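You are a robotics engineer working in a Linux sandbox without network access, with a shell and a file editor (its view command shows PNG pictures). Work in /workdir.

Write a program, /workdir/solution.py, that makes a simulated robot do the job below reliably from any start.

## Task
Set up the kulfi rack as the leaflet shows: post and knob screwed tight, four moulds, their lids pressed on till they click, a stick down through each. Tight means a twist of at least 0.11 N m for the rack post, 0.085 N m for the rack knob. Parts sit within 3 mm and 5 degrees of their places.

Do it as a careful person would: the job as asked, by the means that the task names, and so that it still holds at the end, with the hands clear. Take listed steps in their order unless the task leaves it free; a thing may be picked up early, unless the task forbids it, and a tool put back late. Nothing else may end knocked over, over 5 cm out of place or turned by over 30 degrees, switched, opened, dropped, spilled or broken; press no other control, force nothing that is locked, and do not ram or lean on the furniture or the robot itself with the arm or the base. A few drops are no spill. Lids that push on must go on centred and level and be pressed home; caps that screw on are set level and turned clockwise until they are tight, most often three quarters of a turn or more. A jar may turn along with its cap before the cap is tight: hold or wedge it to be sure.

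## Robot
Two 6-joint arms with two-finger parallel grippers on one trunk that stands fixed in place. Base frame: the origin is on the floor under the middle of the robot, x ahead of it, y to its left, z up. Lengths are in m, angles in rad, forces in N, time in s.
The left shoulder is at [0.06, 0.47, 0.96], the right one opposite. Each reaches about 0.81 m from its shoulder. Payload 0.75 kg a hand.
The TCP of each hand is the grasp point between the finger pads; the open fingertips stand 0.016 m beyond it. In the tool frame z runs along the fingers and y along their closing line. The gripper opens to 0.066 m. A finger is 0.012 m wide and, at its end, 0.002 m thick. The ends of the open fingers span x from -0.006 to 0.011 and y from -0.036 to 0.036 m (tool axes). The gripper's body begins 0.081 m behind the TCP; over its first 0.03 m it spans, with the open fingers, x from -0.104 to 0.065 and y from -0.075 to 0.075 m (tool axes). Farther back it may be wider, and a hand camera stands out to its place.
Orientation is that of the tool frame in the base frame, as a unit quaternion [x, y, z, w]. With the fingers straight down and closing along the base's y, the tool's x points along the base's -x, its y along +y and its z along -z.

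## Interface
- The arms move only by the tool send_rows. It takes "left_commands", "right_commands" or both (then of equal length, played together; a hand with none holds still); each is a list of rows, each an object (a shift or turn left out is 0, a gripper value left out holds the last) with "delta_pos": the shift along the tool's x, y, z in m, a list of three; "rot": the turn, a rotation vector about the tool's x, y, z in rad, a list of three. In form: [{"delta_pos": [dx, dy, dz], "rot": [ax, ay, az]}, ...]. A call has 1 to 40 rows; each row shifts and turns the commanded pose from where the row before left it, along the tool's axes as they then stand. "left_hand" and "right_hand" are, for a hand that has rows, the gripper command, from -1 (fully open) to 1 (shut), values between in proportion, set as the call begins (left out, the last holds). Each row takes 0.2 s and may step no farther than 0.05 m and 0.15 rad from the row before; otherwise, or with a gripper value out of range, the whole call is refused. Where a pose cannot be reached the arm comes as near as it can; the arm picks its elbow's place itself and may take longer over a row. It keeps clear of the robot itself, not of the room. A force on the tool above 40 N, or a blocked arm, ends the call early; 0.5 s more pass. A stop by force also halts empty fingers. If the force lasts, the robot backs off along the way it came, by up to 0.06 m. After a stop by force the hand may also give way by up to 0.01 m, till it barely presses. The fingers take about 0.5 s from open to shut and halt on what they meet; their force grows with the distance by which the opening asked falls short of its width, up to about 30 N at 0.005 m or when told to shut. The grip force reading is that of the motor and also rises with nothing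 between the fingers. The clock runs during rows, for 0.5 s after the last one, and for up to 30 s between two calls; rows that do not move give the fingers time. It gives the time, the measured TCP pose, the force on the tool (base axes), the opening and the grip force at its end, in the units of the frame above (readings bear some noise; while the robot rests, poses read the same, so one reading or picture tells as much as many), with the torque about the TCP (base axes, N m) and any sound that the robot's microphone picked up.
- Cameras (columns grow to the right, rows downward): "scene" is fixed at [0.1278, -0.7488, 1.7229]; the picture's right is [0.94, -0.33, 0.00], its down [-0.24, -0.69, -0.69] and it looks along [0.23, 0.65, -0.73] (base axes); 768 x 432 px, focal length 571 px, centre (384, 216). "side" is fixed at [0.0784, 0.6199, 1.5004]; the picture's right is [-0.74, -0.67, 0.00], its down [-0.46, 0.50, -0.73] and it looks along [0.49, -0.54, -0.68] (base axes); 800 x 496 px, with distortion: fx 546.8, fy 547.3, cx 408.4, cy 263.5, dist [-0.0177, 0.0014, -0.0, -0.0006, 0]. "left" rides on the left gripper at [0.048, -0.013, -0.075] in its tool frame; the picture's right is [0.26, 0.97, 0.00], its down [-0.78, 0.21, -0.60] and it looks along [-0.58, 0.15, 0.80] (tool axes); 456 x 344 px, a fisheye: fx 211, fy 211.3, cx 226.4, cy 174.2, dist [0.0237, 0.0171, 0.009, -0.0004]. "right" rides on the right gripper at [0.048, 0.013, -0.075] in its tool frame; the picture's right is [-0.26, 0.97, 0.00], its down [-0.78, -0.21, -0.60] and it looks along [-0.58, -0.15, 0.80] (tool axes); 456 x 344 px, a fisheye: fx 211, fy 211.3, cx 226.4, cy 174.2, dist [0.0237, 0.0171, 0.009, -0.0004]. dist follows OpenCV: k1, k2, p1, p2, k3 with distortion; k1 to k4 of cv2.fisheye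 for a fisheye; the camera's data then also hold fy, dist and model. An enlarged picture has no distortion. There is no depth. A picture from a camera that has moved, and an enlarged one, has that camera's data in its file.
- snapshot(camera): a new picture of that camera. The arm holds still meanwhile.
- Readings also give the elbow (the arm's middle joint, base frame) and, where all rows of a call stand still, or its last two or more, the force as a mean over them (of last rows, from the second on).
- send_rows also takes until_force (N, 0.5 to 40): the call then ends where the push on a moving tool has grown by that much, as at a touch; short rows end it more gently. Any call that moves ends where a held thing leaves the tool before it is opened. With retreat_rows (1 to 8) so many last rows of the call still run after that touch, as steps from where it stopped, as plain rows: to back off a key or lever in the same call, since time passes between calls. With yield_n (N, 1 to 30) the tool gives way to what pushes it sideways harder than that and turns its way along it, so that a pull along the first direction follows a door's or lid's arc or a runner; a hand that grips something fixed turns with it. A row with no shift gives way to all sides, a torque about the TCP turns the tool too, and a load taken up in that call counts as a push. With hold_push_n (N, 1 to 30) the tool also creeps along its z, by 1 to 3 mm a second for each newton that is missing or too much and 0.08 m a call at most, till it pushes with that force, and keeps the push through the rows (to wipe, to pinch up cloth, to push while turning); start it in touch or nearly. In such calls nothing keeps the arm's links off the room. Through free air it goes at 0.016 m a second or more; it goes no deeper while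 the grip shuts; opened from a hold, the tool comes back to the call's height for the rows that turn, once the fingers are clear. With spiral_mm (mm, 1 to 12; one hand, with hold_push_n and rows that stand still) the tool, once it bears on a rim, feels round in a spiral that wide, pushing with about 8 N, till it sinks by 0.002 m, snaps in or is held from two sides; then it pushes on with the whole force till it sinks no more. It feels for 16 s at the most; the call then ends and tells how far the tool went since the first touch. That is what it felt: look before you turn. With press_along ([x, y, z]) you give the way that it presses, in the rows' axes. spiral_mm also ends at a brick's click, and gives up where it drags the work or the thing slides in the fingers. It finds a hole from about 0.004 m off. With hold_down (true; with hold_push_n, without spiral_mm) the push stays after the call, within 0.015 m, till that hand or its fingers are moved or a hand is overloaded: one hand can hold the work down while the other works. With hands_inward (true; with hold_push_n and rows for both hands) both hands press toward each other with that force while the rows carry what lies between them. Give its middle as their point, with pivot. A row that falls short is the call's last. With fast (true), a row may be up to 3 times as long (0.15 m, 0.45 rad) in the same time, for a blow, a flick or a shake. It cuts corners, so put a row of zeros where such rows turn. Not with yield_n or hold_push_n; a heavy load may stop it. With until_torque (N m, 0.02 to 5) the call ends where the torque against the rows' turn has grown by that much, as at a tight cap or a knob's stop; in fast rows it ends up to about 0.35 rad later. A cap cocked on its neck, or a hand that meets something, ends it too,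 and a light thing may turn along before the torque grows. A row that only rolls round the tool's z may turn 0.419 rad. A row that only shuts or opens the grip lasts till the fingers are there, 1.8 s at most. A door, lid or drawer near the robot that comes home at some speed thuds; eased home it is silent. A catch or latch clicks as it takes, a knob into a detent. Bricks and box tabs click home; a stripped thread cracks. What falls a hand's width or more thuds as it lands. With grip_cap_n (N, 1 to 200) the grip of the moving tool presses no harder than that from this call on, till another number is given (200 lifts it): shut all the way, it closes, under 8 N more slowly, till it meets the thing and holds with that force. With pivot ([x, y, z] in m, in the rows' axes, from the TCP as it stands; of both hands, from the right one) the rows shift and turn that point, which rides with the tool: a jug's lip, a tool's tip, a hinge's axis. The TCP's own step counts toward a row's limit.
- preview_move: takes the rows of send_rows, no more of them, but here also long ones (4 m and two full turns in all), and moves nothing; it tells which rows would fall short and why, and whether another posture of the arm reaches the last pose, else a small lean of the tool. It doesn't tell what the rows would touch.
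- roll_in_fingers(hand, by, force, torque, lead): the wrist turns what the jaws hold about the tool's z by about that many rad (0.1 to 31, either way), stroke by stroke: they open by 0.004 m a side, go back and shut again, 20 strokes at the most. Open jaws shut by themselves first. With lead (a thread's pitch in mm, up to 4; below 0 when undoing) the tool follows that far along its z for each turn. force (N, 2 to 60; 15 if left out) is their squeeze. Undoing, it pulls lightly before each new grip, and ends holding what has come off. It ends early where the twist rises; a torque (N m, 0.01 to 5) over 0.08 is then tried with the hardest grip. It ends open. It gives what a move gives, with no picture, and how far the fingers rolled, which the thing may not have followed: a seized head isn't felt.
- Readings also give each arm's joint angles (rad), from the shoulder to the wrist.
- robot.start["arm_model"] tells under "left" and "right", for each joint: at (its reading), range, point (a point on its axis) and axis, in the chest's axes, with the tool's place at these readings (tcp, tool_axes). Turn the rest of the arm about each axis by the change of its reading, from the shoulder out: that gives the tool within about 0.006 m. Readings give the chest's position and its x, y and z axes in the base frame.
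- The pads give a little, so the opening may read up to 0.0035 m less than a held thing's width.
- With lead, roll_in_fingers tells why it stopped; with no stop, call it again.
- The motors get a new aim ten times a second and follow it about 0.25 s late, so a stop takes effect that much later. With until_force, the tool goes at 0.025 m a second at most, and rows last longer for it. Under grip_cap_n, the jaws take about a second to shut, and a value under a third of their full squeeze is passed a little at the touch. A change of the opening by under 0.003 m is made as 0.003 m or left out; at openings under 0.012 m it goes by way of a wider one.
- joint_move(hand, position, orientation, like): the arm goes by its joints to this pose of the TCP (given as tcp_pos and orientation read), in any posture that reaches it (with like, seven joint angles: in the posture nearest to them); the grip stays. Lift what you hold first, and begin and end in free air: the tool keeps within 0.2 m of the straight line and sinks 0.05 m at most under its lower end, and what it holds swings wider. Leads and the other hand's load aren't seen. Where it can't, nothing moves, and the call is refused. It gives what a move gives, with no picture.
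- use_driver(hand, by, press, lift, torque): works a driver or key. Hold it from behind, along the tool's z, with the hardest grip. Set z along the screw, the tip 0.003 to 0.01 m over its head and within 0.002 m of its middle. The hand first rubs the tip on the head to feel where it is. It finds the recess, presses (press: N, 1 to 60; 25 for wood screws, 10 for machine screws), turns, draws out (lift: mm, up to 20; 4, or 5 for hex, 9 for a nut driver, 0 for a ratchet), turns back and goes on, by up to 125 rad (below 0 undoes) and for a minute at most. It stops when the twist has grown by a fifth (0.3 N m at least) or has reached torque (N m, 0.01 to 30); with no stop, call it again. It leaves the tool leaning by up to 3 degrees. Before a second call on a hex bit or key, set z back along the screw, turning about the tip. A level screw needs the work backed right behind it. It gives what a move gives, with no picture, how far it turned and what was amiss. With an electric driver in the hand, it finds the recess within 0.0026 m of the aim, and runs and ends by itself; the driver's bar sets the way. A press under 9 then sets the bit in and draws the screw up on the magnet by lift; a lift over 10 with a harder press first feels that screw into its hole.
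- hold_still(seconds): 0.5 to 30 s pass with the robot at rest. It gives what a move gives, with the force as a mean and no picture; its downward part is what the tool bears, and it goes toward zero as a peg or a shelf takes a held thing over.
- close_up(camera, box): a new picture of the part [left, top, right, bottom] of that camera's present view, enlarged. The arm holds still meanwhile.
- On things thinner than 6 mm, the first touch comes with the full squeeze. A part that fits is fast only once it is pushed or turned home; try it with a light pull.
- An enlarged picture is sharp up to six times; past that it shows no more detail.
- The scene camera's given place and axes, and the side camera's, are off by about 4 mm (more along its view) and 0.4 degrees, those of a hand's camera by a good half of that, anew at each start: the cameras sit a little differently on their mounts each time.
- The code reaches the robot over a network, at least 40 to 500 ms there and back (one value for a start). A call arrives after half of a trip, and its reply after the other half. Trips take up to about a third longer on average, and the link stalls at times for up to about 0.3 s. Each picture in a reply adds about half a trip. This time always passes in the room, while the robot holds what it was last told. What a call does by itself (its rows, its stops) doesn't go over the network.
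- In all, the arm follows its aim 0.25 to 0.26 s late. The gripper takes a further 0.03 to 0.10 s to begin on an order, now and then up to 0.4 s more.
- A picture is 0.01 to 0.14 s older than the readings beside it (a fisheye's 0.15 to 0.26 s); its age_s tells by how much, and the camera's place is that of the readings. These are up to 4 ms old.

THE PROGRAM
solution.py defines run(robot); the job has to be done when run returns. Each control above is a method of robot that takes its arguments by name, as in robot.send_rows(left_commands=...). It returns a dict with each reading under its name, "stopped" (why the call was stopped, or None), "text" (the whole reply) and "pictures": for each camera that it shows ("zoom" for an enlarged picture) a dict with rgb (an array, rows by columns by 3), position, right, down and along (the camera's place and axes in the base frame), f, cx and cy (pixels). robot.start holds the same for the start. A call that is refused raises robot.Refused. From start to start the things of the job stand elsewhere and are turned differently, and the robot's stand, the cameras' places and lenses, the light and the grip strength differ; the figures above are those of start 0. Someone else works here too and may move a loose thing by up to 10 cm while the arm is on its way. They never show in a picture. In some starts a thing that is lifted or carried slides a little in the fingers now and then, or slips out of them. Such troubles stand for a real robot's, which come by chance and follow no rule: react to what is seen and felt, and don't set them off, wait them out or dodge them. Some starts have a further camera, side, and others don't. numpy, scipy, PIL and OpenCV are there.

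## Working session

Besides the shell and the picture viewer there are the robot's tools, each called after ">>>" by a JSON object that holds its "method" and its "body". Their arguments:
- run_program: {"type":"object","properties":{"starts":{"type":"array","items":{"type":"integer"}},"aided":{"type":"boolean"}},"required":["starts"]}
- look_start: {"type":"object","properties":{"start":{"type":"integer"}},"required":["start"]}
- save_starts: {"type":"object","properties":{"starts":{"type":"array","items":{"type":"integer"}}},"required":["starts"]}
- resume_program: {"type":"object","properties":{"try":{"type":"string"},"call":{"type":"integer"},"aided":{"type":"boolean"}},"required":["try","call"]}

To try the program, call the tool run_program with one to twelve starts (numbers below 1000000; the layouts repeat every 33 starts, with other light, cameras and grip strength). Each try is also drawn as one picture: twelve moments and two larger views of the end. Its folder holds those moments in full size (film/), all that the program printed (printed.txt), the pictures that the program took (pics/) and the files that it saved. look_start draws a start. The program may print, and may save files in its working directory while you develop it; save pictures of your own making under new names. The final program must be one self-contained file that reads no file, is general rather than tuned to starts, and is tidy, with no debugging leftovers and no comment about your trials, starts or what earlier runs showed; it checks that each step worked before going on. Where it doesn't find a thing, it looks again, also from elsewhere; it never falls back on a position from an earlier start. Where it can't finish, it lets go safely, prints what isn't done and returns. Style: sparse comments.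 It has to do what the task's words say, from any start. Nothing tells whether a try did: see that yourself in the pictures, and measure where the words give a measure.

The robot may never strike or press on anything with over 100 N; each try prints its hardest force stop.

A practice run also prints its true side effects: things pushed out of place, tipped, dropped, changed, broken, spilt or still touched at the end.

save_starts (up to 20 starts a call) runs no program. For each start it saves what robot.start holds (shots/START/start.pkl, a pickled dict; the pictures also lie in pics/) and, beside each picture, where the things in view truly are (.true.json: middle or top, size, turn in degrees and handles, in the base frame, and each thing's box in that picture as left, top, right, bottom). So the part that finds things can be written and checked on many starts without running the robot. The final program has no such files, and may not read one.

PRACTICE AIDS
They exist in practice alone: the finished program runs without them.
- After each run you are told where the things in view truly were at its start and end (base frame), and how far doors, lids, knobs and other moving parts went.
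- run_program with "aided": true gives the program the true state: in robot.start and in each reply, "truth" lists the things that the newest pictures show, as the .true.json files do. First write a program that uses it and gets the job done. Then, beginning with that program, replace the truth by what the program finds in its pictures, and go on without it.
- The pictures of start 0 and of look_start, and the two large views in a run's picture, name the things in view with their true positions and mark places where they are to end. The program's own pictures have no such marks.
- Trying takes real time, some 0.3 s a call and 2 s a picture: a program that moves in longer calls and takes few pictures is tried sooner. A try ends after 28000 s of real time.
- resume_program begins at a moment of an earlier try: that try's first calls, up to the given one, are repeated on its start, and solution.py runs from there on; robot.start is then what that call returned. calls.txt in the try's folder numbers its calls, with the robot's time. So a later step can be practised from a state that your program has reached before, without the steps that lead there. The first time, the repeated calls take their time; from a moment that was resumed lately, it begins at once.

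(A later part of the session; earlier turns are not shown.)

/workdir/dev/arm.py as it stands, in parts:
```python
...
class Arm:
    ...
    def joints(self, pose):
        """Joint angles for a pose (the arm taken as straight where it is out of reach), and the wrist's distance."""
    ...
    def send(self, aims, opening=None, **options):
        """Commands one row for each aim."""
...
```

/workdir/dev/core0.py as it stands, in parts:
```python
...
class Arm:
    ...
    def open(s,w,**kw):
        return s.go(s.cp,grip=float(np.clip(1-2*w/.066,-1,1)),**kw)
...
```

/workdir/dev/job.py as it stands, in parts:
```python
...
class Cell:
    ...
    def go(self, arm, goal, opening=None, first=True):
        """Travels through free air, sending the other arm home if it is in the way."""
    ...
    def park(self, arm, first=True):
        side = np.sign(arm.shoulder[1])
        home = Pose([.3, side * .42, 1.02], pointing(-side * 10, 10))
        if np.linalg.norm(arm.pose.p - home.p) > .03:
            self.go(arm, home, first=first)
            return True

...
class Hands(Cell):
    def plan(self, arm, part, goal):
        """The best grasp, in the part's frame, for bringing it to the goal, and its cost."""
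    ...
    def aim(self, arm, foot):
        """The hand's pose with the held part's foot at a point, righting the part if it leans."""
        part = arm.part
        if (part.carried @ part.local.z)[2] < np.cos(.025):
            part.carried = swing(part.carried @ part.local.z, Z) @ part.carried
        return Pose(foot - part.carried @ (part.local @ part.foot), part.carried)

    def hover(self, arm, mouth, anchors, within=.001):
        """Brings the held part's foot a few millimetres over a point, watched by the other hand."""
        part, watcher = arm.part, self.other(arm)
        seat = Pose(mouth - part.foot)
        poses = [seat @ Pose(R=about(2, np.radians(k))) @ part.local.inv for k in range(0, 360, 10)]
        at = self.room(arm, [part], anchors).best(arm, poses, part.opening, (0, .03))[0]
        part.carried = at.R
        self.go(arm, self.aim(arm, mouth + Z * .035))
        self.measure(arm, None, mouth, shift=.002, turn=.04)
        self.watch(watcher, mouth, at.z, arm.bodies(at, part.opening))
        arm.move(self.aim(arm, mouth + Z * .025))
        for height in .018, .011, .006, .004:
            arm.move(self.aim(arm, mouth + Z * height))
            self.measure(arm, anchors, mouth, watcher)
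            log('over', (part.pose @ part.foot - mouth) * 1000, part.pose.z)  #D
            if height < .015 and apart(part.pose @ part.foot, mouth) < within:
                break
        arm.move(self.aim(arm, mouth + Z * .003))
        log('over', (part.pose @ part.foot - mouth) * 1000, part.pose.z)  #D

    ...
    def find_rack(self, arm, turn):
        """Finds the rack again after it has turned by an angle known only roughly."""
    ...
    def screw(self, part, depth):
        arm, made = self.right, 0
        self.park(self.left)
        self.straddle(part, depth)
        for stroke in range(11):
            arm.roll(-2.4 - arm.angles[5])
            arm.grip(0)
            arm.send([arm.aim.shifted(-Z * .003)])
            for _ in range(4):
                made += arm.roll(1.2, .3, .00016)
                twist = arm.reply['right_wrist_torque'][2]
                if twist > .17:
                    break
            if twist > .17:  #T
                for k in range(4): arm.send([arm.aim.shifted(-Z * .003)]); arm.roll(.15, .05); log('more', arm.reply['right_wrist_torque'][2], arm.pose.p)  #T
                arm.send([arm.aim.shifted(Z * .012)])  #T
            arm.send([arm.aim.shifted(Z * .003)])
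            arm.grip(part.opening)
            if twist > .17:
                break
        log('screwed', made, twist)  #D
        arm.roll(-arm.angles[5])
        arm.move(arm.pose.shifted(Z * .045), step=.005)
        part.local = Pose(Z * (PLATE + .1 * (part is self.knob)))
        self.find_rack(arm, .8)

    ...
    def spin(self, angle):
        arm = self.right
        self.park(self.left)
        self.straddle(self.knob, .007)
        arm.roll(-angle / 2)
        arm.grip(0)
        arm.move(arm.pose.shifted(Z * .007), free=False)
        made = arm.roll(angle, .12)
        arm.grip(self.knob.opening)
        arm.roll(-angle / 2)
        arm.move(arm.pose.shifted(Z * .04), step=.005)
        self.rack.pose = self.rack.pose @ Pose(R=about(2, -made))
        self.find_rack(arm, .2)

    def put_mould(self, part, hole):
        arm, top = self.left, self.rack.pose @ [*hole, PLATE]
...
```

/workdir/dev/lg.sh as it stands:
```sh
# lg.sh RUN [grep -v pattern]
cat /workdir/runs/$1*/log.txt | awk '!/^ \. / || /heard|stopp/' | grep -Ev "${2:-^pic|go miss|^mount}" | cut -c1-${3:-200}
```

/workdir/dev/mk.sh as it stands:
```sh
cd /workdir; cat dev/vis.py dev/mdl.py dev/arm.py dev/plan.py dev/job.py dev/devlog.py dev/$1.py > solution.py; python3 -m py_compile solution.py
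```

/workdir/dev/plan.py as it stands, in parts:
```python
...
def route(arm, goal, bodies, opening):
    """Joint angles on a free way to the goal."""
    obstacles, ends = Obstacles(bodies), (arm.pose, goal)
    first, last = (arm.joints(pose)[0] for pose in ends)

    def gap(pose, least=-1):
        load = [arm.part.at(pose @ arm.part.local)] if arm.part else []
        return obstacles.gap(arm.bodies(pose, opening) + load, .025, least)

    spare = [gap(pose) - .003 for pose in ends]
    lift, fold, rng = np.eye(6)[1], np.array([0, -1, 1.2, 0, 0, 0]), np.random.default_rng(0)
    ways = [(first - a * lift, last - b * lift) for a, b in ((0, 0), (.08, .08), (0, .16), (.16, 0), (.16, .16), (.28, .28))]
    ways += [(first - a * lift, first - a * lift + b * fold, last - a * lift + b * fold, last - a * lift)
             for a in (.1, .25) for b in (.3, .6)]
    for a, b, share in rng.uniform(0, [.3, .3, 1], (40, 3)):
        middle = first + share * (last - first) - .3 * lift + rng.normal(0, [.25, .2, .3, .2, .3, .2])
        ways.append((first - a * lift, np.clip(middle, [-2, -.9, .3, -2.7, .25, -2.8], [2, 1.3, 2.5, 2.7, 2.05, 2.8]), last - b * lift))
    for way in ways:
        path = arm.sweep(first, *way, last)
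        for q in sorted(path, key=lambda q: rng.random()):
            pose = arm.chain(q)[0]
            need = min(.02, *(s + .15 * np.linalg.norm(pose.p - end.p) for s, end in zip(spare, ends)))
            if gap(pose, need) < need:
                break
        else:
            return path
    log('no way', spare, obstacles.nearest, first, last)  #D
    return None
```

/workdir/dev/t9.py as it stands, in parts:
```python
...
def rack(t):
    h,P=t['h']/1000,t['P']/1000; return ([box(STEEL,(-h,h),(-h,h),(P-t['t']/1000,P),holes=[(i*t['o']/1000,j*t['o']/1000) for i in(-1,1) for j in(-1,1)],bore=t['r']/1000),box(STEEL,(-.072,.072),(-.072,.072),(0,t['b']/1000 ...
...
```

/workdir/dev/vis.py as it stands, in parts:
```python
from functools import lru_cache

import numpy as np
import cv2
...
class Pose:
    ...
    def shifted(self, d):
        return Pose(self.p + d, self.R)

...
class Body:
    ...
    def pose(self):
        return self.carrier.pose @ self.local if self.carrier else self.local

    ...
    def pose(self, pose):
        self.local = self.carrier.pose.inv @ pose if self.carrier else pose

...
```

```bash
cd /workdir; sh dev/lg.sh 018 '^pic|go miss|^mount|^at grasp'
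```

```text
## post
plan post [0.9, 0.9, 1.3, 1.6]
over [0.7 1 14.7] [0 0.001 1]
over [3.3 -0.9 12.9] [-0.007 0.008 1]
over [2.11 -0.94 5.86] [-0.003 0.006 1]
over [1.92 -0.32 5.38] [-0.001 0.004 1]
over [0.22 1.21 1.34] [0.002 0.002 1]
enter [-0.89 0.04 -3.61]
foot [0.17 0.05 4.5]
left at <[-0.2 -0.0 -0.7] z[-0.002 0.0 1.0]>
more 0.16 [0.337 -0.091 0.926]
more 0.23 [0.338 -0.091 0.925]
more 0.22 [0.338 -0.09 0.925]
more 0.15 [0.339 -0.091 0.924]
screwed 26.3 0.36
TRUE (post [0.332, -0.096, 0.893] 136 0) (knob [0.28, 0.262, 0.757] 83 0) (rack [0.332, -0.096, 0.794] -145 0)
## knob
plan knob [inf, 2.4, 1.5, 1.9, 3.8]
over [0.4 -1.8 15.7] [0.006 -0.028 1]
over [1.4 0.4 8.5] [0.007 -0.009 1]
over [1.34 0.47 6.88] [0.005 -0.006 1]
over [1.6 0.2 7.6] [0.004 -0.003 1]
over [0.48 0.49 5.19] [0.001 -0.002 1]
enter [-1.25 0.41 -2.56]
enter [-0.9 -0.03 -2.65]
enter [1.66 -0.55 -2.78]
foot [0.4 0.3 7.3]
left at <[-0.4 -0.3 0.9] z[-0.018 -0.012 1.0]>
more 0.52 [0.333 -0.094 0.964]
more 0.73 [0.333 -0.093 0.964]
more 0.68 [0.333 -0.092 0.963]
more 0.42 [0.334 -0.092 0.963]
screwed 38.28 0.45
TRUE (post [0.331, -0.098, 0.893] 84 0) (knob [0.331, -0.098, 0.953] 90 0) (rack [0.331, -0.098, 0.794] 163 0)
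## mould
plan mould [1.5, 1.7, 1.8, 2.6, 3.6, 4.8, inf, inf]
over [-3.1 1.8 19] [-0.004 -0.005 1]
over [-2.2 1.9 9.9] [0.002 -0.011 1]
over [-0.61 0.5 2.89] [0.004 -0.01 1]
foot [0.3 1.2 32.6] [0.008 -0.012 1]
foot 0.002 [1.44 0.01 0.72] [0.011 -0.009 1]
left at <[0.9 1.7 -0.9] z[-0.001 0.021 1.0]>
TRUE (rack [0.331, -0.098, 0.794] 163 0)
## mould
plan mould [2.9, 2.7, 2.4, 3.2, 6.2, inf, inf, inf]
no way [0.022000000000000002, np.float64(0.006809372255672275)] hand [-0.47 0.93 1.05 -0.33 1.23 -0.33] [-1.54 1.03 0.92 1.45 1.4 -1.92]
over [-4.6 1.5 18.5] [0.007 -0.009 1]
over [-2.9 1.4 9.2] [0.005 -0.011 1]
over [-2.68 0.9 5.12] [0.005 -0.009 1]
over [-1.24 -0.22 2.18] [0.006 -0.008 1]
foot [-1.5 0.8 33.9] [0.001 -0.008 1]
foot 0.038 [0.2 -0.2 35.1] [0.002 -0.012 1]
left at <[-1.1 1.3 -0.1] z[0.001 -0.026 1.0]>
TRUE (rack [0.331, -0.107, 0.794] 24 0)
## mould
plan mould [2.2, 1.7, 1.9, 2.1, 2.5, 3.0, 3.9, 6.2]
over [1.9 0.6 18.5] [-0.002 0.013 1]
over [1.5 0.1 11.2] [0.003 0.019 1]
over [-0.03 0.52 2.78] [0.003 0.017 1]
foot [0.2 1.2 33.8] [-0.005 0.021 1]
foot 0.002 [-1.71 1.06 1.56] [0.002 0.019 1]
left at <[1.7 1.0 -0.5] z[-0.034 -0.002 0.999]>
TRUE (rack [0.331, -0.107, 0.794] 24 0)
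## mould
plan mould [inf, 6.0, 3.6, 2.9, 3.8, 4.6, 7.0, inf]
over [1.8 -0.8 19.2] [-0.003 0.003 1]
over [3.6 -0.1 11.7] [-0.005 -0.001 1]
over [1.5 -0.5 7.8] [-0.004 0 1]
over [-0.01 0.2 2.32] [-0.002 -0.005 1]
foot [1.2 -0.8 32.1] [-0.005 0 1]
foot 0.014 [-0.1 -0.5 14] [-0.001 0.006 1]
left at <[1.5 0.2 -0.7] z[0.003 0.0 1.0]>
TRUE (rack [0.325, -0.116, 0.794] -111 0)
## lid
plan lid [0.8, 0.5, 0.9, 1.4, 2.0, 4.0]
no way [0.022000000000000002, np.float64(0.017615376250686085)] knob [0.49 0.41 1.98 -0.51 0.73 1.67] [1.1 0.27 1.82 -0.3 0.81 0.85]
```

```bash
cd /workdir; python3 - <<'E'
s=open('dev/job.py').read()
s=''.join(l for l in s.splitlines(True) if not l.rstrip().endswith('#T'))
s=s.replace("self.go(arm, self.aim(arm, mouth + Z * .035))","self.go(arm, self.aim(arm, mouth + Z * .035 + (mouth - self.rack.pose.p) * [.3, .3, 0]))")
s=s.replace("        self.find_rack(arm, .2)\n","        self.find_rack(arm, .2)\n        self.park(arm)\n")
s=s.replace("        arm.send([arm.aim.shifted(-Z * .003)])","        arm.send([arm.aim.shifted(-Z * .002)])").replace("        arm.send([arm.aim.shifted(Z * .003)])","        arm.send([arm.aim.shifted(Z * .002)])")
open('dev/job.py','w').write(s)
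s=open('dev/plan.py').read()
s=s.replace('''    for a, b, share in rng''','''    backs = [[arm.joints(end.shifted(d))[0] for d in (Z * .05 - end.z * .05, Z * .12 - end.z * .1)] for end in ends]
    ways += [(a, b) for a in backs[0] for b in backs[1]] + [(*backs[0], *backs[1][::-1])]
    for a, b, share in rng''')
s=s.replace('''    for way in ways:
''','''    for (margin, growth), way in product(((.02, .15), (.01, .03)), ways):
''').replace("need = min(.02, *(s + .15 *","need = min(margin, *(s + growth *")
s=s.replace("(40, 3)","(25, 3)")
open('dev/plan.py','w').write(s)
s=open('dev/vis.py').read()
s=s.replace("from functools import lru_cache\n","from functools import lru_cache\nfrom itertools import product\n")
open('dev/vis.py','w').write(s)
E
sh dev/mk.sh e6
```

```text
(no output)
```

>>> {"method": "run_program", "body": {"starts": [12], "aided": true}}

```text
start 12: the program crashed; ended at 729 s after 351 calls; force stops 0; side effects: ku mould1 is still touched; picture: runs/019_start12/film.png
truly, at the start (base frame, m): kulfi mould middle [0.436, 0.03, 0.775], turned -90.0 degrees; bamboo stick middle [0.529, -0.3, 0.809], turned -90.0 degrees; kulfi mould middle [0.436, 0.105, 0.775], turned -90.0 degrees; bamboo stick middle [0.529, -0.335, 0.809], turned -90.0 degrees; kulfi mould middle [0.436, 0.18, 0.775], turned -90.0 degrees; bamboo stick middle [0.529, -0.37, 0.809], turned -90.0 degrees; kulfi mould middle [0.436, 0.255, 0.775], turned -90.0 degrees; bamboo stick middle [0.529, -0.405, 0.809], turned -90.0 degrees; rack post middle [0.304, 0.08, 0.796], turned -90.0 degrees; rack knob middle [0.28, 0.262, 0.757], turned 83.0 degrees; mould lid middle [0.43, -0.46, 0.753], turned 113.0 degrees; mould lid middle [0.394, -0.365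, 0.753], turned 91.0 degrees; mould lid middle [0.593, -0.113, 0.753], turned 70.0 degrees; mould lid middle [0.581, -0.324, 0.753], turned 62.0 degrees; kulfi rack middle [0.469, -0.12, 0.794], turned -90.0 degrees; green parts board middle [0.419, -0.12, 0.756], turned -90.0 degrees
truly, at the end (base frame, m): kulfi mould middle [0.436, 0.03, 0.775], turned -90.0 degrees; bamboo stick middle [0.529, -0.3, 0.809], turned -90.0 degrees; kulfi mould middle [0.274, -0.077, 0.839], turned -80.0 degrees; bamboo stick middle [0.529, -0.335, 0.809], turned -90.0 degrees; kulfi mould middle [0.349, -0.048, 0.804], turned 179.0 degrees; bamboo stick middle [0.529, -0.37, 0.809], turned -90.0 degrees; kulfi mould middle [0.382, -0.115, 0.804], turned 120.0 degrees; bamboo stick middle [0.529, -0.405, 0.809], turned -90.0 degrees; rack post middle [0.331, -0.098, 0.893], turned -40.0 degrees; rack knob middle [0.331, -0.098, 0.953], turned -54.0 degrees; mould lid middle [0.43, -0.46, 0.753], turned 113.0 degrees; mould lid middle [0.394, -0.365, 0.753], turned 91.0 degrees; mould lid middle [0.593, -0.113, 0.753], turned 70.0 degrees; mould lid middle [0.581, -0.324, 0.753], turned 62.0 degrees; kulfi rack middle [0.331, -0.098, 0.794], turned 25.0 degrees; green parts board middle [0.419, -0.12, 0.756], turned -90.0 degrees
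Traceback (most recent call last):
  File "solution.py", line 1144, in run
    try: main(robot,J,J.left,J.right)
         ~~~~^^^^^^^^^^^^^^^^^^^^^^^^
  File "solution.py", line 1156, in main
    log('## mould'); h=J.offer(L,holes); holes.remove(h); at[h]=m; J.put_mould(m,h); tru('kulfi rack')
                                                                   ~~~~~~~~~~~^^^^^
  File "solution.py", line 1072, in put_mould
    low = next(h for h in np.arange(.002, .04, .002) if room.gap(arm, self.aim(arm, top + part.foot + Z * h), part.opening) > .008)
StopIteration
```

```bash
cd /workdir; sh dev/lg.sh 019 '^pic|go miss|^mount' 260 | awk '/^## lid/{p=1} p||/screwed/'
```

```text
screwed 26.31 0.23
screwed 38.27 0.62
```

```bash
cd /workdir; ls; wc -l dev/*.py; cat dev/mk.sh; ls runs
```

```text
__pycache__
dev
out
pics
runs
shots
solution.py
start0
   232 dev/arm.py
    29 dev/bundle.py
    54 dev/core0.py
    49 dev/dbg.py
    37 dev/devlog.py
    16 dev/e1.py
    23 dev/e2.py
    29 dev/e3.py
    21 dev/e4.py
    35 dev/e5.py
    22 dev/e6.py
     9 dev/e7.py
     9 dev/f1.py
    69 dev/f2.py
     8 dev/fr.py
    20 dev/g1.py
     9 dev/g2.py
    10 dev/g3.py
    52 dev/geo.py
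   361 dev/job.py
    46 dev/mdl.py
    15 dev/mont.py
    65 dev/plan.py
    13 dev/plot.py
    16 dev/s1.py
    12 dev/summ.py
    12 dev/t1.py
    28 dev/t2.py
    10 dev/t3.py
    16 dev/t4.py
    13 dev/t5.py
    15 dev/t6.py
    30 dev/t7.py
    14 dev/t8.py
    20 dev/t9.py
    13 dev/top.py
   400 dev/vis.py
  1832 total
cd /workdir; cat dev/vis.py dev/mdl.py dev/arm.py dev/plan.py dev/job.py dev/devlog.py dev/$1.py > solution.py; python3 -m py_compile solution.py
003_start0
004_start0
005_start0
006_start0
006_start12
006_start5
007_start25
008_start0
009_start0
010_start0
011_start0
012_start12
013_start12
014_start12
015_start12
016_start12
017_start12
018_start12
019_start12
```

```bash
cd /workdir; cat dev/vis.py
```

```text
from functools import lru_cache
from itertools import product

import numpy as np
import cv2
from scipy.ndimage import gaussian_filter1d, maximum_filter1d
from scipy.spatial import ConvexHull
from scipy.spatial.transform import Rotation

X, Y, Z = np.eye(3)


def unit(v):
    v = np.asarray(v, float)
    return v / (np.linalg.norm(v, axis=-1, keepdims=True) + 1e-12)


def rot(v):
    return Rotation.from_rotvec(v).as_matrix()


def rotvec(R):
    return Rotation.from_matrix(R).as_rotvec()


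def swing(a, b):
    """The shortest turn that takes direction a to direction b."""
    n = np.cross(unit(a), unit(b))
    return rot(unit(n) * np.arctan2(np.linalg.norm(n), unit(a) @ unit(b)))


class Pose:
    def __init__(self, p=(0, 0, 0), R=np.eye(3)):
        self.p, self.R = np.array(p, float), np.array(R, float)

    def __matmul__(self, other):
        if isinstance(other, Pose):
            return Pose(self @ other.p, self.R @ other.R)
        return np.asarray(other, float) @ self.R.T + self.p

    @property
    def inv(self):
        return Pose(-self.p @ self.R, self.R.T)

    @property
    def z(self):
        return self.R[:, 2]

    def shifted(self, d):
        return Pose(self.p + d, self.R)

    def twisted(self, t):
        return Pose(self.p + t[:3], rot(t[3:]) @ self.R)

    def twist_to(self, other):
        return np.r_[other.p - self.p, rotvec(other.R @ self.R.T)]

    def toward(self, other, share):
        return self.twisted(share * self.twist_to(other))


# ---------------------------------------------------------------- shapes

OTHER, GREEN, STEEL, WOOD, PINK, BLACK = range(6)
# log(R/G), log(B/G) and weighted log brightness, all against the green board
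TINT = np.array([[.2, .1, 0], [0, 0, 0], [.17, .17, 0], [.42, -.2, 0], [.75, .4, 0], [.15, .17, -.45]])


def ring(z, r, at=(0, 0)):
    a = np.linspace(0, 2 * np.pi, int(np.clip(r * 6000 + .4, 24, 130)), endpoint=False)
    return (np.c_[at[0] + r * np.cos(a), at[1] + r * np.sin(a), 0 * a + z],
            np.c_[-np.sin(a), np.cos(a), 0 * a])


def segment(a, b):
    n = int(np.clip(np.linalg.norm(b - a) / .001 + .4, 3, 200))
    return a + (b - a) * ((np.arange(n) + .5) / n)[:, None], np.tile(unit(b - a), (n, 1))


def joined(lines):
    return [np.vstack(part) for part in zip(*lines)]


class Cone:
    """A frustum along z."""

    def __init__(self, stuff, z0, z1, r0, r1=None, at=(0, 0)):
        self.stuff, self.z0, self.z1, self.r0, self.r1 = stuff, z0, z1, r0, r1 or r0
        self.at, self.slope = np.array([*at, 0]), (self.r1 - r0) / (z1 - z0)
        self.rims = [ring(z0, r0, at), ring(z1, self.r1, at)]
        self.centre, self.radius = self.at + Z * (z0 + z1) / 2, np.hypot((z1 - z0) / 2, max(r0, self.r1))
        rings = np.linspace([z0, r0], [z1, self.r1], min(int((z1 - z0) / .005), 30) + 2)
        self.points = np.vstack([ring(z, r, at)[0][::6] for z, r in rings])

    def edges(self, eye):
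        e = eye - self.at
        c = (self.r0 + self.slope * (e[2] - self.z0)) / (np.hypot(e[0], e[1]) + 1e-9)
        lines = list(self.rims)
        for side in (-1, 1) if abs(c) < 1 else ():
            a = np.arctan2(e[1], e[0]) + side * np.arccos(c)
            u = np.array([np.cos(a), np.sin(a), 0])
            lines.append(segment(self.at + u * self.r0 + Z * self.z0, self.at + u * self.r1 + Z * self.z1))
        return joined(lines)

    def hit(self, eye, d):
        e = eye - self.at
        ta, tb = (self.z0 - e[2]) / d[:, 2], (self.z1 - e[2]) / d[:, 2]
        t0, t1 = np.maximum(np.minimum(ta, tb), 0), np.maximum(ta, tb)
        r, dr = self.r0 + self.slope * (e[2] - self.z0), self.slope * d[:, 2]
        a, b, c = (d[:, :2] ** 2).sum(1) - dr ** 2, d[:, :2] @ e[:2] - r * dr, e[:2] @ e[:2] - r * r
        disc = b * b - a * c
        t = (-b - np.sqrt(np.abs(disc))) / (a + 1e-15)
        t = np.where((disc > 0) & (t > t0), t, np.inf)
        t = np.where((a * t0 + 2 * b) * t0 + c < 0, t0, t)
        return np.where(t < t1, t, np.inf)

    def gap(self, P):
        P = P - self.at
        z = np.clip(P[:, 2], self.z0, self.z1)
        out = np.c_[np.hypot(P[:, 0], P[:, 1]) - self.r0 - self.slope * (z - self.z0),
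                    np.maximum(self.z0 - P[:, 2], P[:, 2] - self.z1)]
        return np.linalg.norm(np.maximum(out, 0), axis=1) + np.minimum(out.max(1), 0)


class Hull:
    """A convex solid; with holes, a thin plate in the xy plane."""

    def __init__(self, stuff, points, holes=(), bore=0.):
        self.stuff, self.holes, self.bore = stuff, np.array(holes).reshape(-1, 2), bore
        hull = ConvexHull(points)
        self.planes, P = np.unique(hull.equations.round(7), axis=0), hull.points
        creases = {tuple(sorted(np.delete(hull.simplices[i], k))) for i, near in enumerate(hull.neighbors)
                   for k, j in enumerate(near) if hull.equations[i, :3] @ hull.equations[j, :3] < .95}
        lines = [segment(P[i], P[j]) for i, j in sorted(creases)]
        lines += [ring(z, bore, at) for at in self.holes for z in (P[:, 2].min(), P[:, 2].max())]
        self.lines, self.centre = joined(lines), (P.min(0) + P.max(0)) / 2
        self.radius, self.points = np.linalg.norm(P - self.centre, axis=1).max(), np.vstack([P, self.lines[0][::5]])

    def edges(self, eye):
        return self.lines

    def hit(self, eye, d):
        rate = d @ self.planes[:, :3].T + 1e-12
        t = -(self.planes[:, :3] @ eye + self.planes[:, 3]) / rate
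        t0, t1 = np.where(rate < 0, t, 0).max(1), np.where(rate > 0, t, np.inf).min(1)
        solid = (t0 < t1) & (t1 > 0)
        for at in self.holes:
            solid &= np.maximum(*(np.linalg.norm(eye[:2] + s[:, None] * d[:, :2] - at, axis=1)
                                  for s in (t0, t1))) > self.bore
        return np.where(solid, t0, np.inf)

    def gap(self, P):
        gap = (P @ self.planes[:, :3].T + self.planes[:, 3]).max(1)
        for at in self.holes:
            gap = np.maximum(gap, self.bore - np.linalg.norm(P[:, :2] - at, axis=1))
        return gap


def box(stuff, xs, ys, zs, **holes):
    return Hull(stuff, [(x, y, z) for x in xs for y in ys for z in zs], **holes)


class Body:
    """Pieces at a pose, which may ride on another body."""

    def __init__(self, name, pieces, pose=Pose(), carrier=None):
        self.name, self.pieces, self.local, self.carrier = name, pieces, pose, carrier

    @property
    def pose(self):
        return self.carrier.pose @ self.local if self.carrier else self.local

    @pose.setter
    def pose(self, pose):
        self.local = self.carrier.pose.inv @ pose if self.carrier else pose

    def ride(self, carrier):
        pose, self.carrier = self.pose, carrier
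        self.pose = pose

    def follows(self, other):
        return self is other or bool(self.carrier) and self.carrier.follows(other)

    def at(self, pose):
        return Body(self.name, self.pieces, pose)


class Obstacles:
    def __init__(self, bodies):
        self.pieces = [(body.pose.inv, piece, body.pose @ piece.points) for body in bodies for piece in body.pieces]
        self.names = [body.name for body in bodies for _ in body.pieces]  #D
        self.centres = np.array([body.pose @ piece.centre for body in bodies for piece in body.pieces])
        self.radii = np.array([piece.radius for _, piece, _ in self.pieces])

    def gap(self, bodies, enough=.02, least=-1):
        """The clearance of the bodies; it is only worked out between least and enough."""
        gap = enough
        for body in bodies:
            centres = body.pose @ [piece.centre for piece in body.pieces]
            radii, back = np.array([piece.radius for piece in body.pieces]), body.pose.inv
            rough = np.linalg.norm(self.centres[:, None] - centres, axis=2) - self.radii[:, None] - radii
            for i in np.flatnonzero(rough.min(1) < gap):
                into, other, points = self.pieces[i]
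                near = [p for p, g in zip(body.pieces, other.gap(into @ centres) - radii) if g < gap]
                if near:
                    found = other.gap(into @ (body.pose @ np.vstack([p.points for p in near]))).min()
                    if other.radius < .15:
                        found = min(found, *(p.gap(back @ points).min() for p in near))
                    if found < gap: self.nearest = self.names[i]  #D
                    gap = min(gap, found)
                    if gap < least:
                        return gap
        return gap


def cast(bodies, eye, rays):
    """Distance, material and body index of what each ray meets first."""
    far, stuff, which = np.full(len(rays), 9.), np.full(len(rays), OTHER), np.full(len(rays), -1)
    for i, body in enumerate(bodies):
        back = body.pose.inv
        e, d = back @ eye, rays @ back.R.T + 1e-12
        for piece in body.pieces:
            c = piece.centre - e
            near = np.flatnonzero(c @ c - (d @ c) ** 2 < piece.radius ** 2)
            if len(near):
                t = piece.hit(e, d[near])
                first = t < far[near]
                near = near[first]
                far[near], stuff[near], which[near] = t[first], piece.stuff, i
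    return far, stuff, which


# ---------------------------------------------------------------- pictures

class View:
    def __init__(self, pic):
        axes = np.array([pic['right'], pic['down'], pic['along']], float).T
        self.read = Pose(pic['position'], Rotation.from_matrix(axes).as_matrix())
        self.f = np.array([pic['f'], pic.get('fy', pic['f'])])
        self.c = np.array([pic['cx'], pic['cy']]) - .5
        self.fisheye = pic.get('model') == 'fisheye'
        k = np.array(pic.get('dist', np.zeros(4)), float)
        self.k = np.r_[k[3::-1] if self.fisheye else k[1::-1], 1]
        self.rgb = cv2.GaussianBlur(np.asarray(pic['rgb'], np.float32), (0, 0), .6)
        self.size = np.array(self.rgb.shape[1::-1])
        L = np.log(self.rgb + 10)
        self.tint = np.dstack([L[..., 0] - L[..., 1], L[..., 2] - L[..., 1], .3 * L[..., 1]])
        greenish = (self.tint[..., :2].max(2) < -.04) & (self.tint[..., 1] > -.45) & (self.rgb[..., 1] > 70)
        self.board = np.median(self.tint[greenish], 0) if greenish.sum() > 200 else np.array([-.1, -.2, 1.55])

    def px(self, Q):
        """Pixels of points given in the camera's frame."""
        r = np.hypot(Q[..., 0], Q[..., 1]) + 1e-12
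        t = np.arctan2(r, Q[..., 2])
        t = np.minimum(t, 1.7) if self.fisheye else np.tan(np.minimum(t, 1.2))
        return Q[..., :2] * (t * np.polyval(self.k, t * t) / r)[..., None] * self.f + self.c

    def rays(self, uv):
        n = (np.asarray(uv, float) - self.c) / self.f
        t = d = np.hypot(n[..., 0], n[..., 1]) + 1e-12
        for _ in range(10):
            t = .4 * t + .6 * d / np.polyval(self.k, t * t)
        t = t if self.fisheye else np.arctan(t)
        return np.concatenate([n * (np.sin(t) / d)[..., None], np.cos(t)[..., None]], -1)

    def shows(self, uv, margin=2):
        inside = ((uv >= margin) & (uv < self.size - 1 - margin)).all(-1)
        return inside & (np.linalg.norm(uv - self.c, axis=-1) < 236) if self.fisheye else inside

    def sample(self, image, uv):
        return cv2.remap(image, uv.astype(np.float32), None, cv2.INTER_CUBIC, borderMode=cv2.BORDER_REPLICATE)


class Outline:
    """The visible outlines of some bodies in one view, and the picture's edges across them."""
    STEP = .5

    def __init__(self, view, camera, bodies, traced, reach):
        eye, found = camera.p, []
        for i in traced:
            body = bodies[i]
            P, T = joined([piece.edges(body.pose.inv @ eye) for piece in body.pieces])
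            found.append((body.pose @ P, T @ body.pose.R.T, np.full((len(P), 1), i)))
        P, T, owner = joined(found)
        Q = camera.inv @ P
        uv = view.px(Q)
        keep = np.flatnonzero(view.shows(uv, 4))
        keep = keep[cast(bodies, eye, unit(P[keep] - eye))[0] > np.linalg.norm(Q[keep], axis=1) - .001]
        along = view.px(Q[keep] + 1e-5 * T[keep] @ camera.R) - uv[keep]
        normal = unit(along)[:, ::-1] * [1, -1]
        (da, a, ia), (db, b, ib) = (cast(bodies, eye, view.rays(uv[keep] + s * normal) @ camera.R.T) for s in (-.4, .4))
        outline = ((ia != ib) | (a != b) | (np.abs(da - db) > .005)) & ~((a == BLACK) & (b == BLACK))
        chosen = np.flatnonzero(outline)
        chosen = chosen[np.unique((uv[keep][chosen] // 3) @ [1, 4096], return_index=True)[1]]
        keep, normal = keep[chosen], normal[chosen]
        a, b = (cast(bodies, eye, view.rays(uv[keep] + s * normal) @ camera.R.T)[1] for s in (-2, 2))
        clear = (a == BLACK) | (b == BLACK)
        clear = ~clear | np.array([bodies[i].pieces[0].stuff == BLACK for i in owner[keep, 0]], bool)
        keep, normal, a, b = keep[clear], normal[clear], a[clear], b[clear]
        self.P, self.owner, self.uv, self.normal, self.keep = P[keep], owner[keep, 0], uv[keep], normal, keep
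        # pixels across the outline for each metre that a point moves
        self.gain = np.stack([((view.px(Q[keep] + 1e-6 * e) - self.uv) * normal).sum(1) for e in camera.R], 1) * 1e6
        self.offsets = np.arange(-reach - 2, reach + 2.1, self.STEP)
        if not len(keep):
            self.score = self.place = np.zeros((0, len(self.offsets)))
            return
        grid = self.uv[:, None] + self.offsets[:, None] * normal[:, None]
        side = normal[:, None, ::-1] * [1, -1]
        rgb, tint = (sum(view.sample(image, grid + s * side) for s in (-1, 0, 1)) / 3 for image in (view.rgb, view.tint))
        slope = np.linalg.norm(np.gradient(rgb, self.STEP, axis=1), axis=2)
        before, after = np.roll(slope, 1, 1), np.roll(slope, -1, 1)
        peak = (slope > before) & (slope >= after) & view.shows(grid)
        peak[:, :4] = peak[:, -4:] = False
        self.place = self.offsets + self.STEP * .5 * peak * (after - before) / (np.abs(before + after - 2 * slope) + 1e-6)
        expected = TINT[a] - TINT[b]
        match = ((np.roll(tint, 4, 1) - np.roll(tint, -4, 1)) @ expected[..., None])[..., 0]
        match = np.clip(1.4 * match / ((expected ** 2).sum(1)[:, None] + 1e-9), 0, 1)
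        match[(a == b) | (a == OTHER) | (b == OTHER)] = .5
        match = np.maximum(match, .5 * ((a == STEEL) | (b == STEEL))[:, None])
        strength = slope / (rgb.mean(2) + 40)
        self.score = peak * match * strength ** 2 / (strength ** 2 + .05 ** 2)


class Fit:
    """Refines poses against the edges in pictures taken from one place.

    free maps the camera (a Body without pieces) and any bodies, carriers first, to matrices
    whose columns are the twists of one standard deviation.
    """

    def __init__(self, views, camera, bodies, free, traced):
        self.views, self.camera, self.bodies, self.free = views, camera, bodies, free
        self.traced = [i for i, body in enumerate(bodies) if body in traced]
        self.origin = {body: body.local for body in free}
        ends = np.cumsum([0] + [A.shape[1] for A in free.values()])
        self.span = {body: slice(*ends[i:i + 2]) for i, body in enumerate(free)}
        self.x, self.cov = np.zeros(ends[-1]), np.eye(ends[-1])
        self.search()
        for reach, blurs in ((7, (3, 2, 1.5)), (4, (1.5, 1, .8)), (3, (.9, .7, .6))):
            self.trace(reach)
            self.settle(blurs)

    def place(self, x):
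        self.x = x
        for body, A in self.free.items():
            body.local = self.origin[body]
            body.pose = body.pose.twisted(A @ x[self.span[body]])

    def trace(self, reach):
        found = [Outline(view, self.camera.pose, self.bodies, self.traced, reach) for view in self.views]
        self.outlines, self.offsets = found, found[0].offsets
        P, gain, self.owner, self.score, self.where = (
            np.concatenate([getattr(o, key) for o in found]) for key in ('P', 'gain', 'owner', 'score', 'place'))
        self.J = np.zeros((len(P), len(self.x)))
        for body, A in self.free.items():
            sign = np.array([other.follows(body) for other in self.bodies], float)[self.owner] - (body is self.camera)
            self.J[:, self.span[body]] = sign[:, None] * np.c_[gain, np.cross(P - body.pose.p, gain)] @ A

    def search(self):
        self.trace(1)
        if len(self.J) < 8:
            return
        spread = np.percentile(np.linalg.norm(self.J, axis=1), 80)
        if spread < 1.2:
            return
        self.trace(int(min(3.5 * spread + 3, 60)))
        pick = np.arange(0, len(self.J), 1 + len(self.J) // 400)
        J, rng = self.J[pick], np.random.default_rng(0)
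        mean, cov = np.zeros(len(self.x)), 1.5 * np.eye(len(self.x))
        for blur in np.geomspace(max(spread / 3, 1.5), 1.5, 5) / Outline.STEP:
            field = gaussian_filter1d(maximum_filter1d(self.score[pick], 2 * int(blur) + 1, axis=1), blur / 2, axis=1)
            field[:, [0, -1]] = field.mean(1, keepdims=True)
            tries = rng.multivariate_normal(mean, cov, 1500)
            cell = np.clip((tries @ J.T - self.offsets[0]) / Outline.STEP + .5, 0, len(self.offsets) - 1).astype(int)
            worth = field[np.arange(len(J)), cell].mean(1) - .004 * (tries ** 2).sum(1)
            best = tries[np.argsort(-worth)[:40]]
            mean, cov = best[:12].mean(0), 1.5 * np.atleast_2d(np.cov(best.T)) + 1e-6 * np.eye(len(mean))
        self.place(mean)

    def settle(self, blurs):
        step = np.zeros(len(self.x))
        for blur in np.repeat(blurs, 3):
            miss = self.where - (self.J @ step)[:, None]
            w = self.score ** 2 * np.exp(-.5 * (miss / blur) ** 2)
            miss = (w * miss).sum(1) / (w.sum(1) + 1e-12)
            weight = w.sum(1) / (w.sum(1) + .08)
            Jw = self.J.T * weight / (1.6 * blur) ** 2
            self.cov = np.linalg.inv(Jw @ self.J + np.eye(len(step)))
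            step = step + self.cov @ (Jw @ miss - self.x - step)
        self.miss, self.weight = miss, weight
        self.place(self.x + step)

    def seen(self, body):
        """How many outline points of the body are in view, and the share that the pictures bear out."""
        mine = self.weight[self.owner == self.bodies.index(body)]
        return len(mine), mine.mean() if len(mine) else 0.

    def covariance(self, body):
        A, s = self.free[body], self.span[body]
        return A @ self.cov[s, s] @ A.T
```

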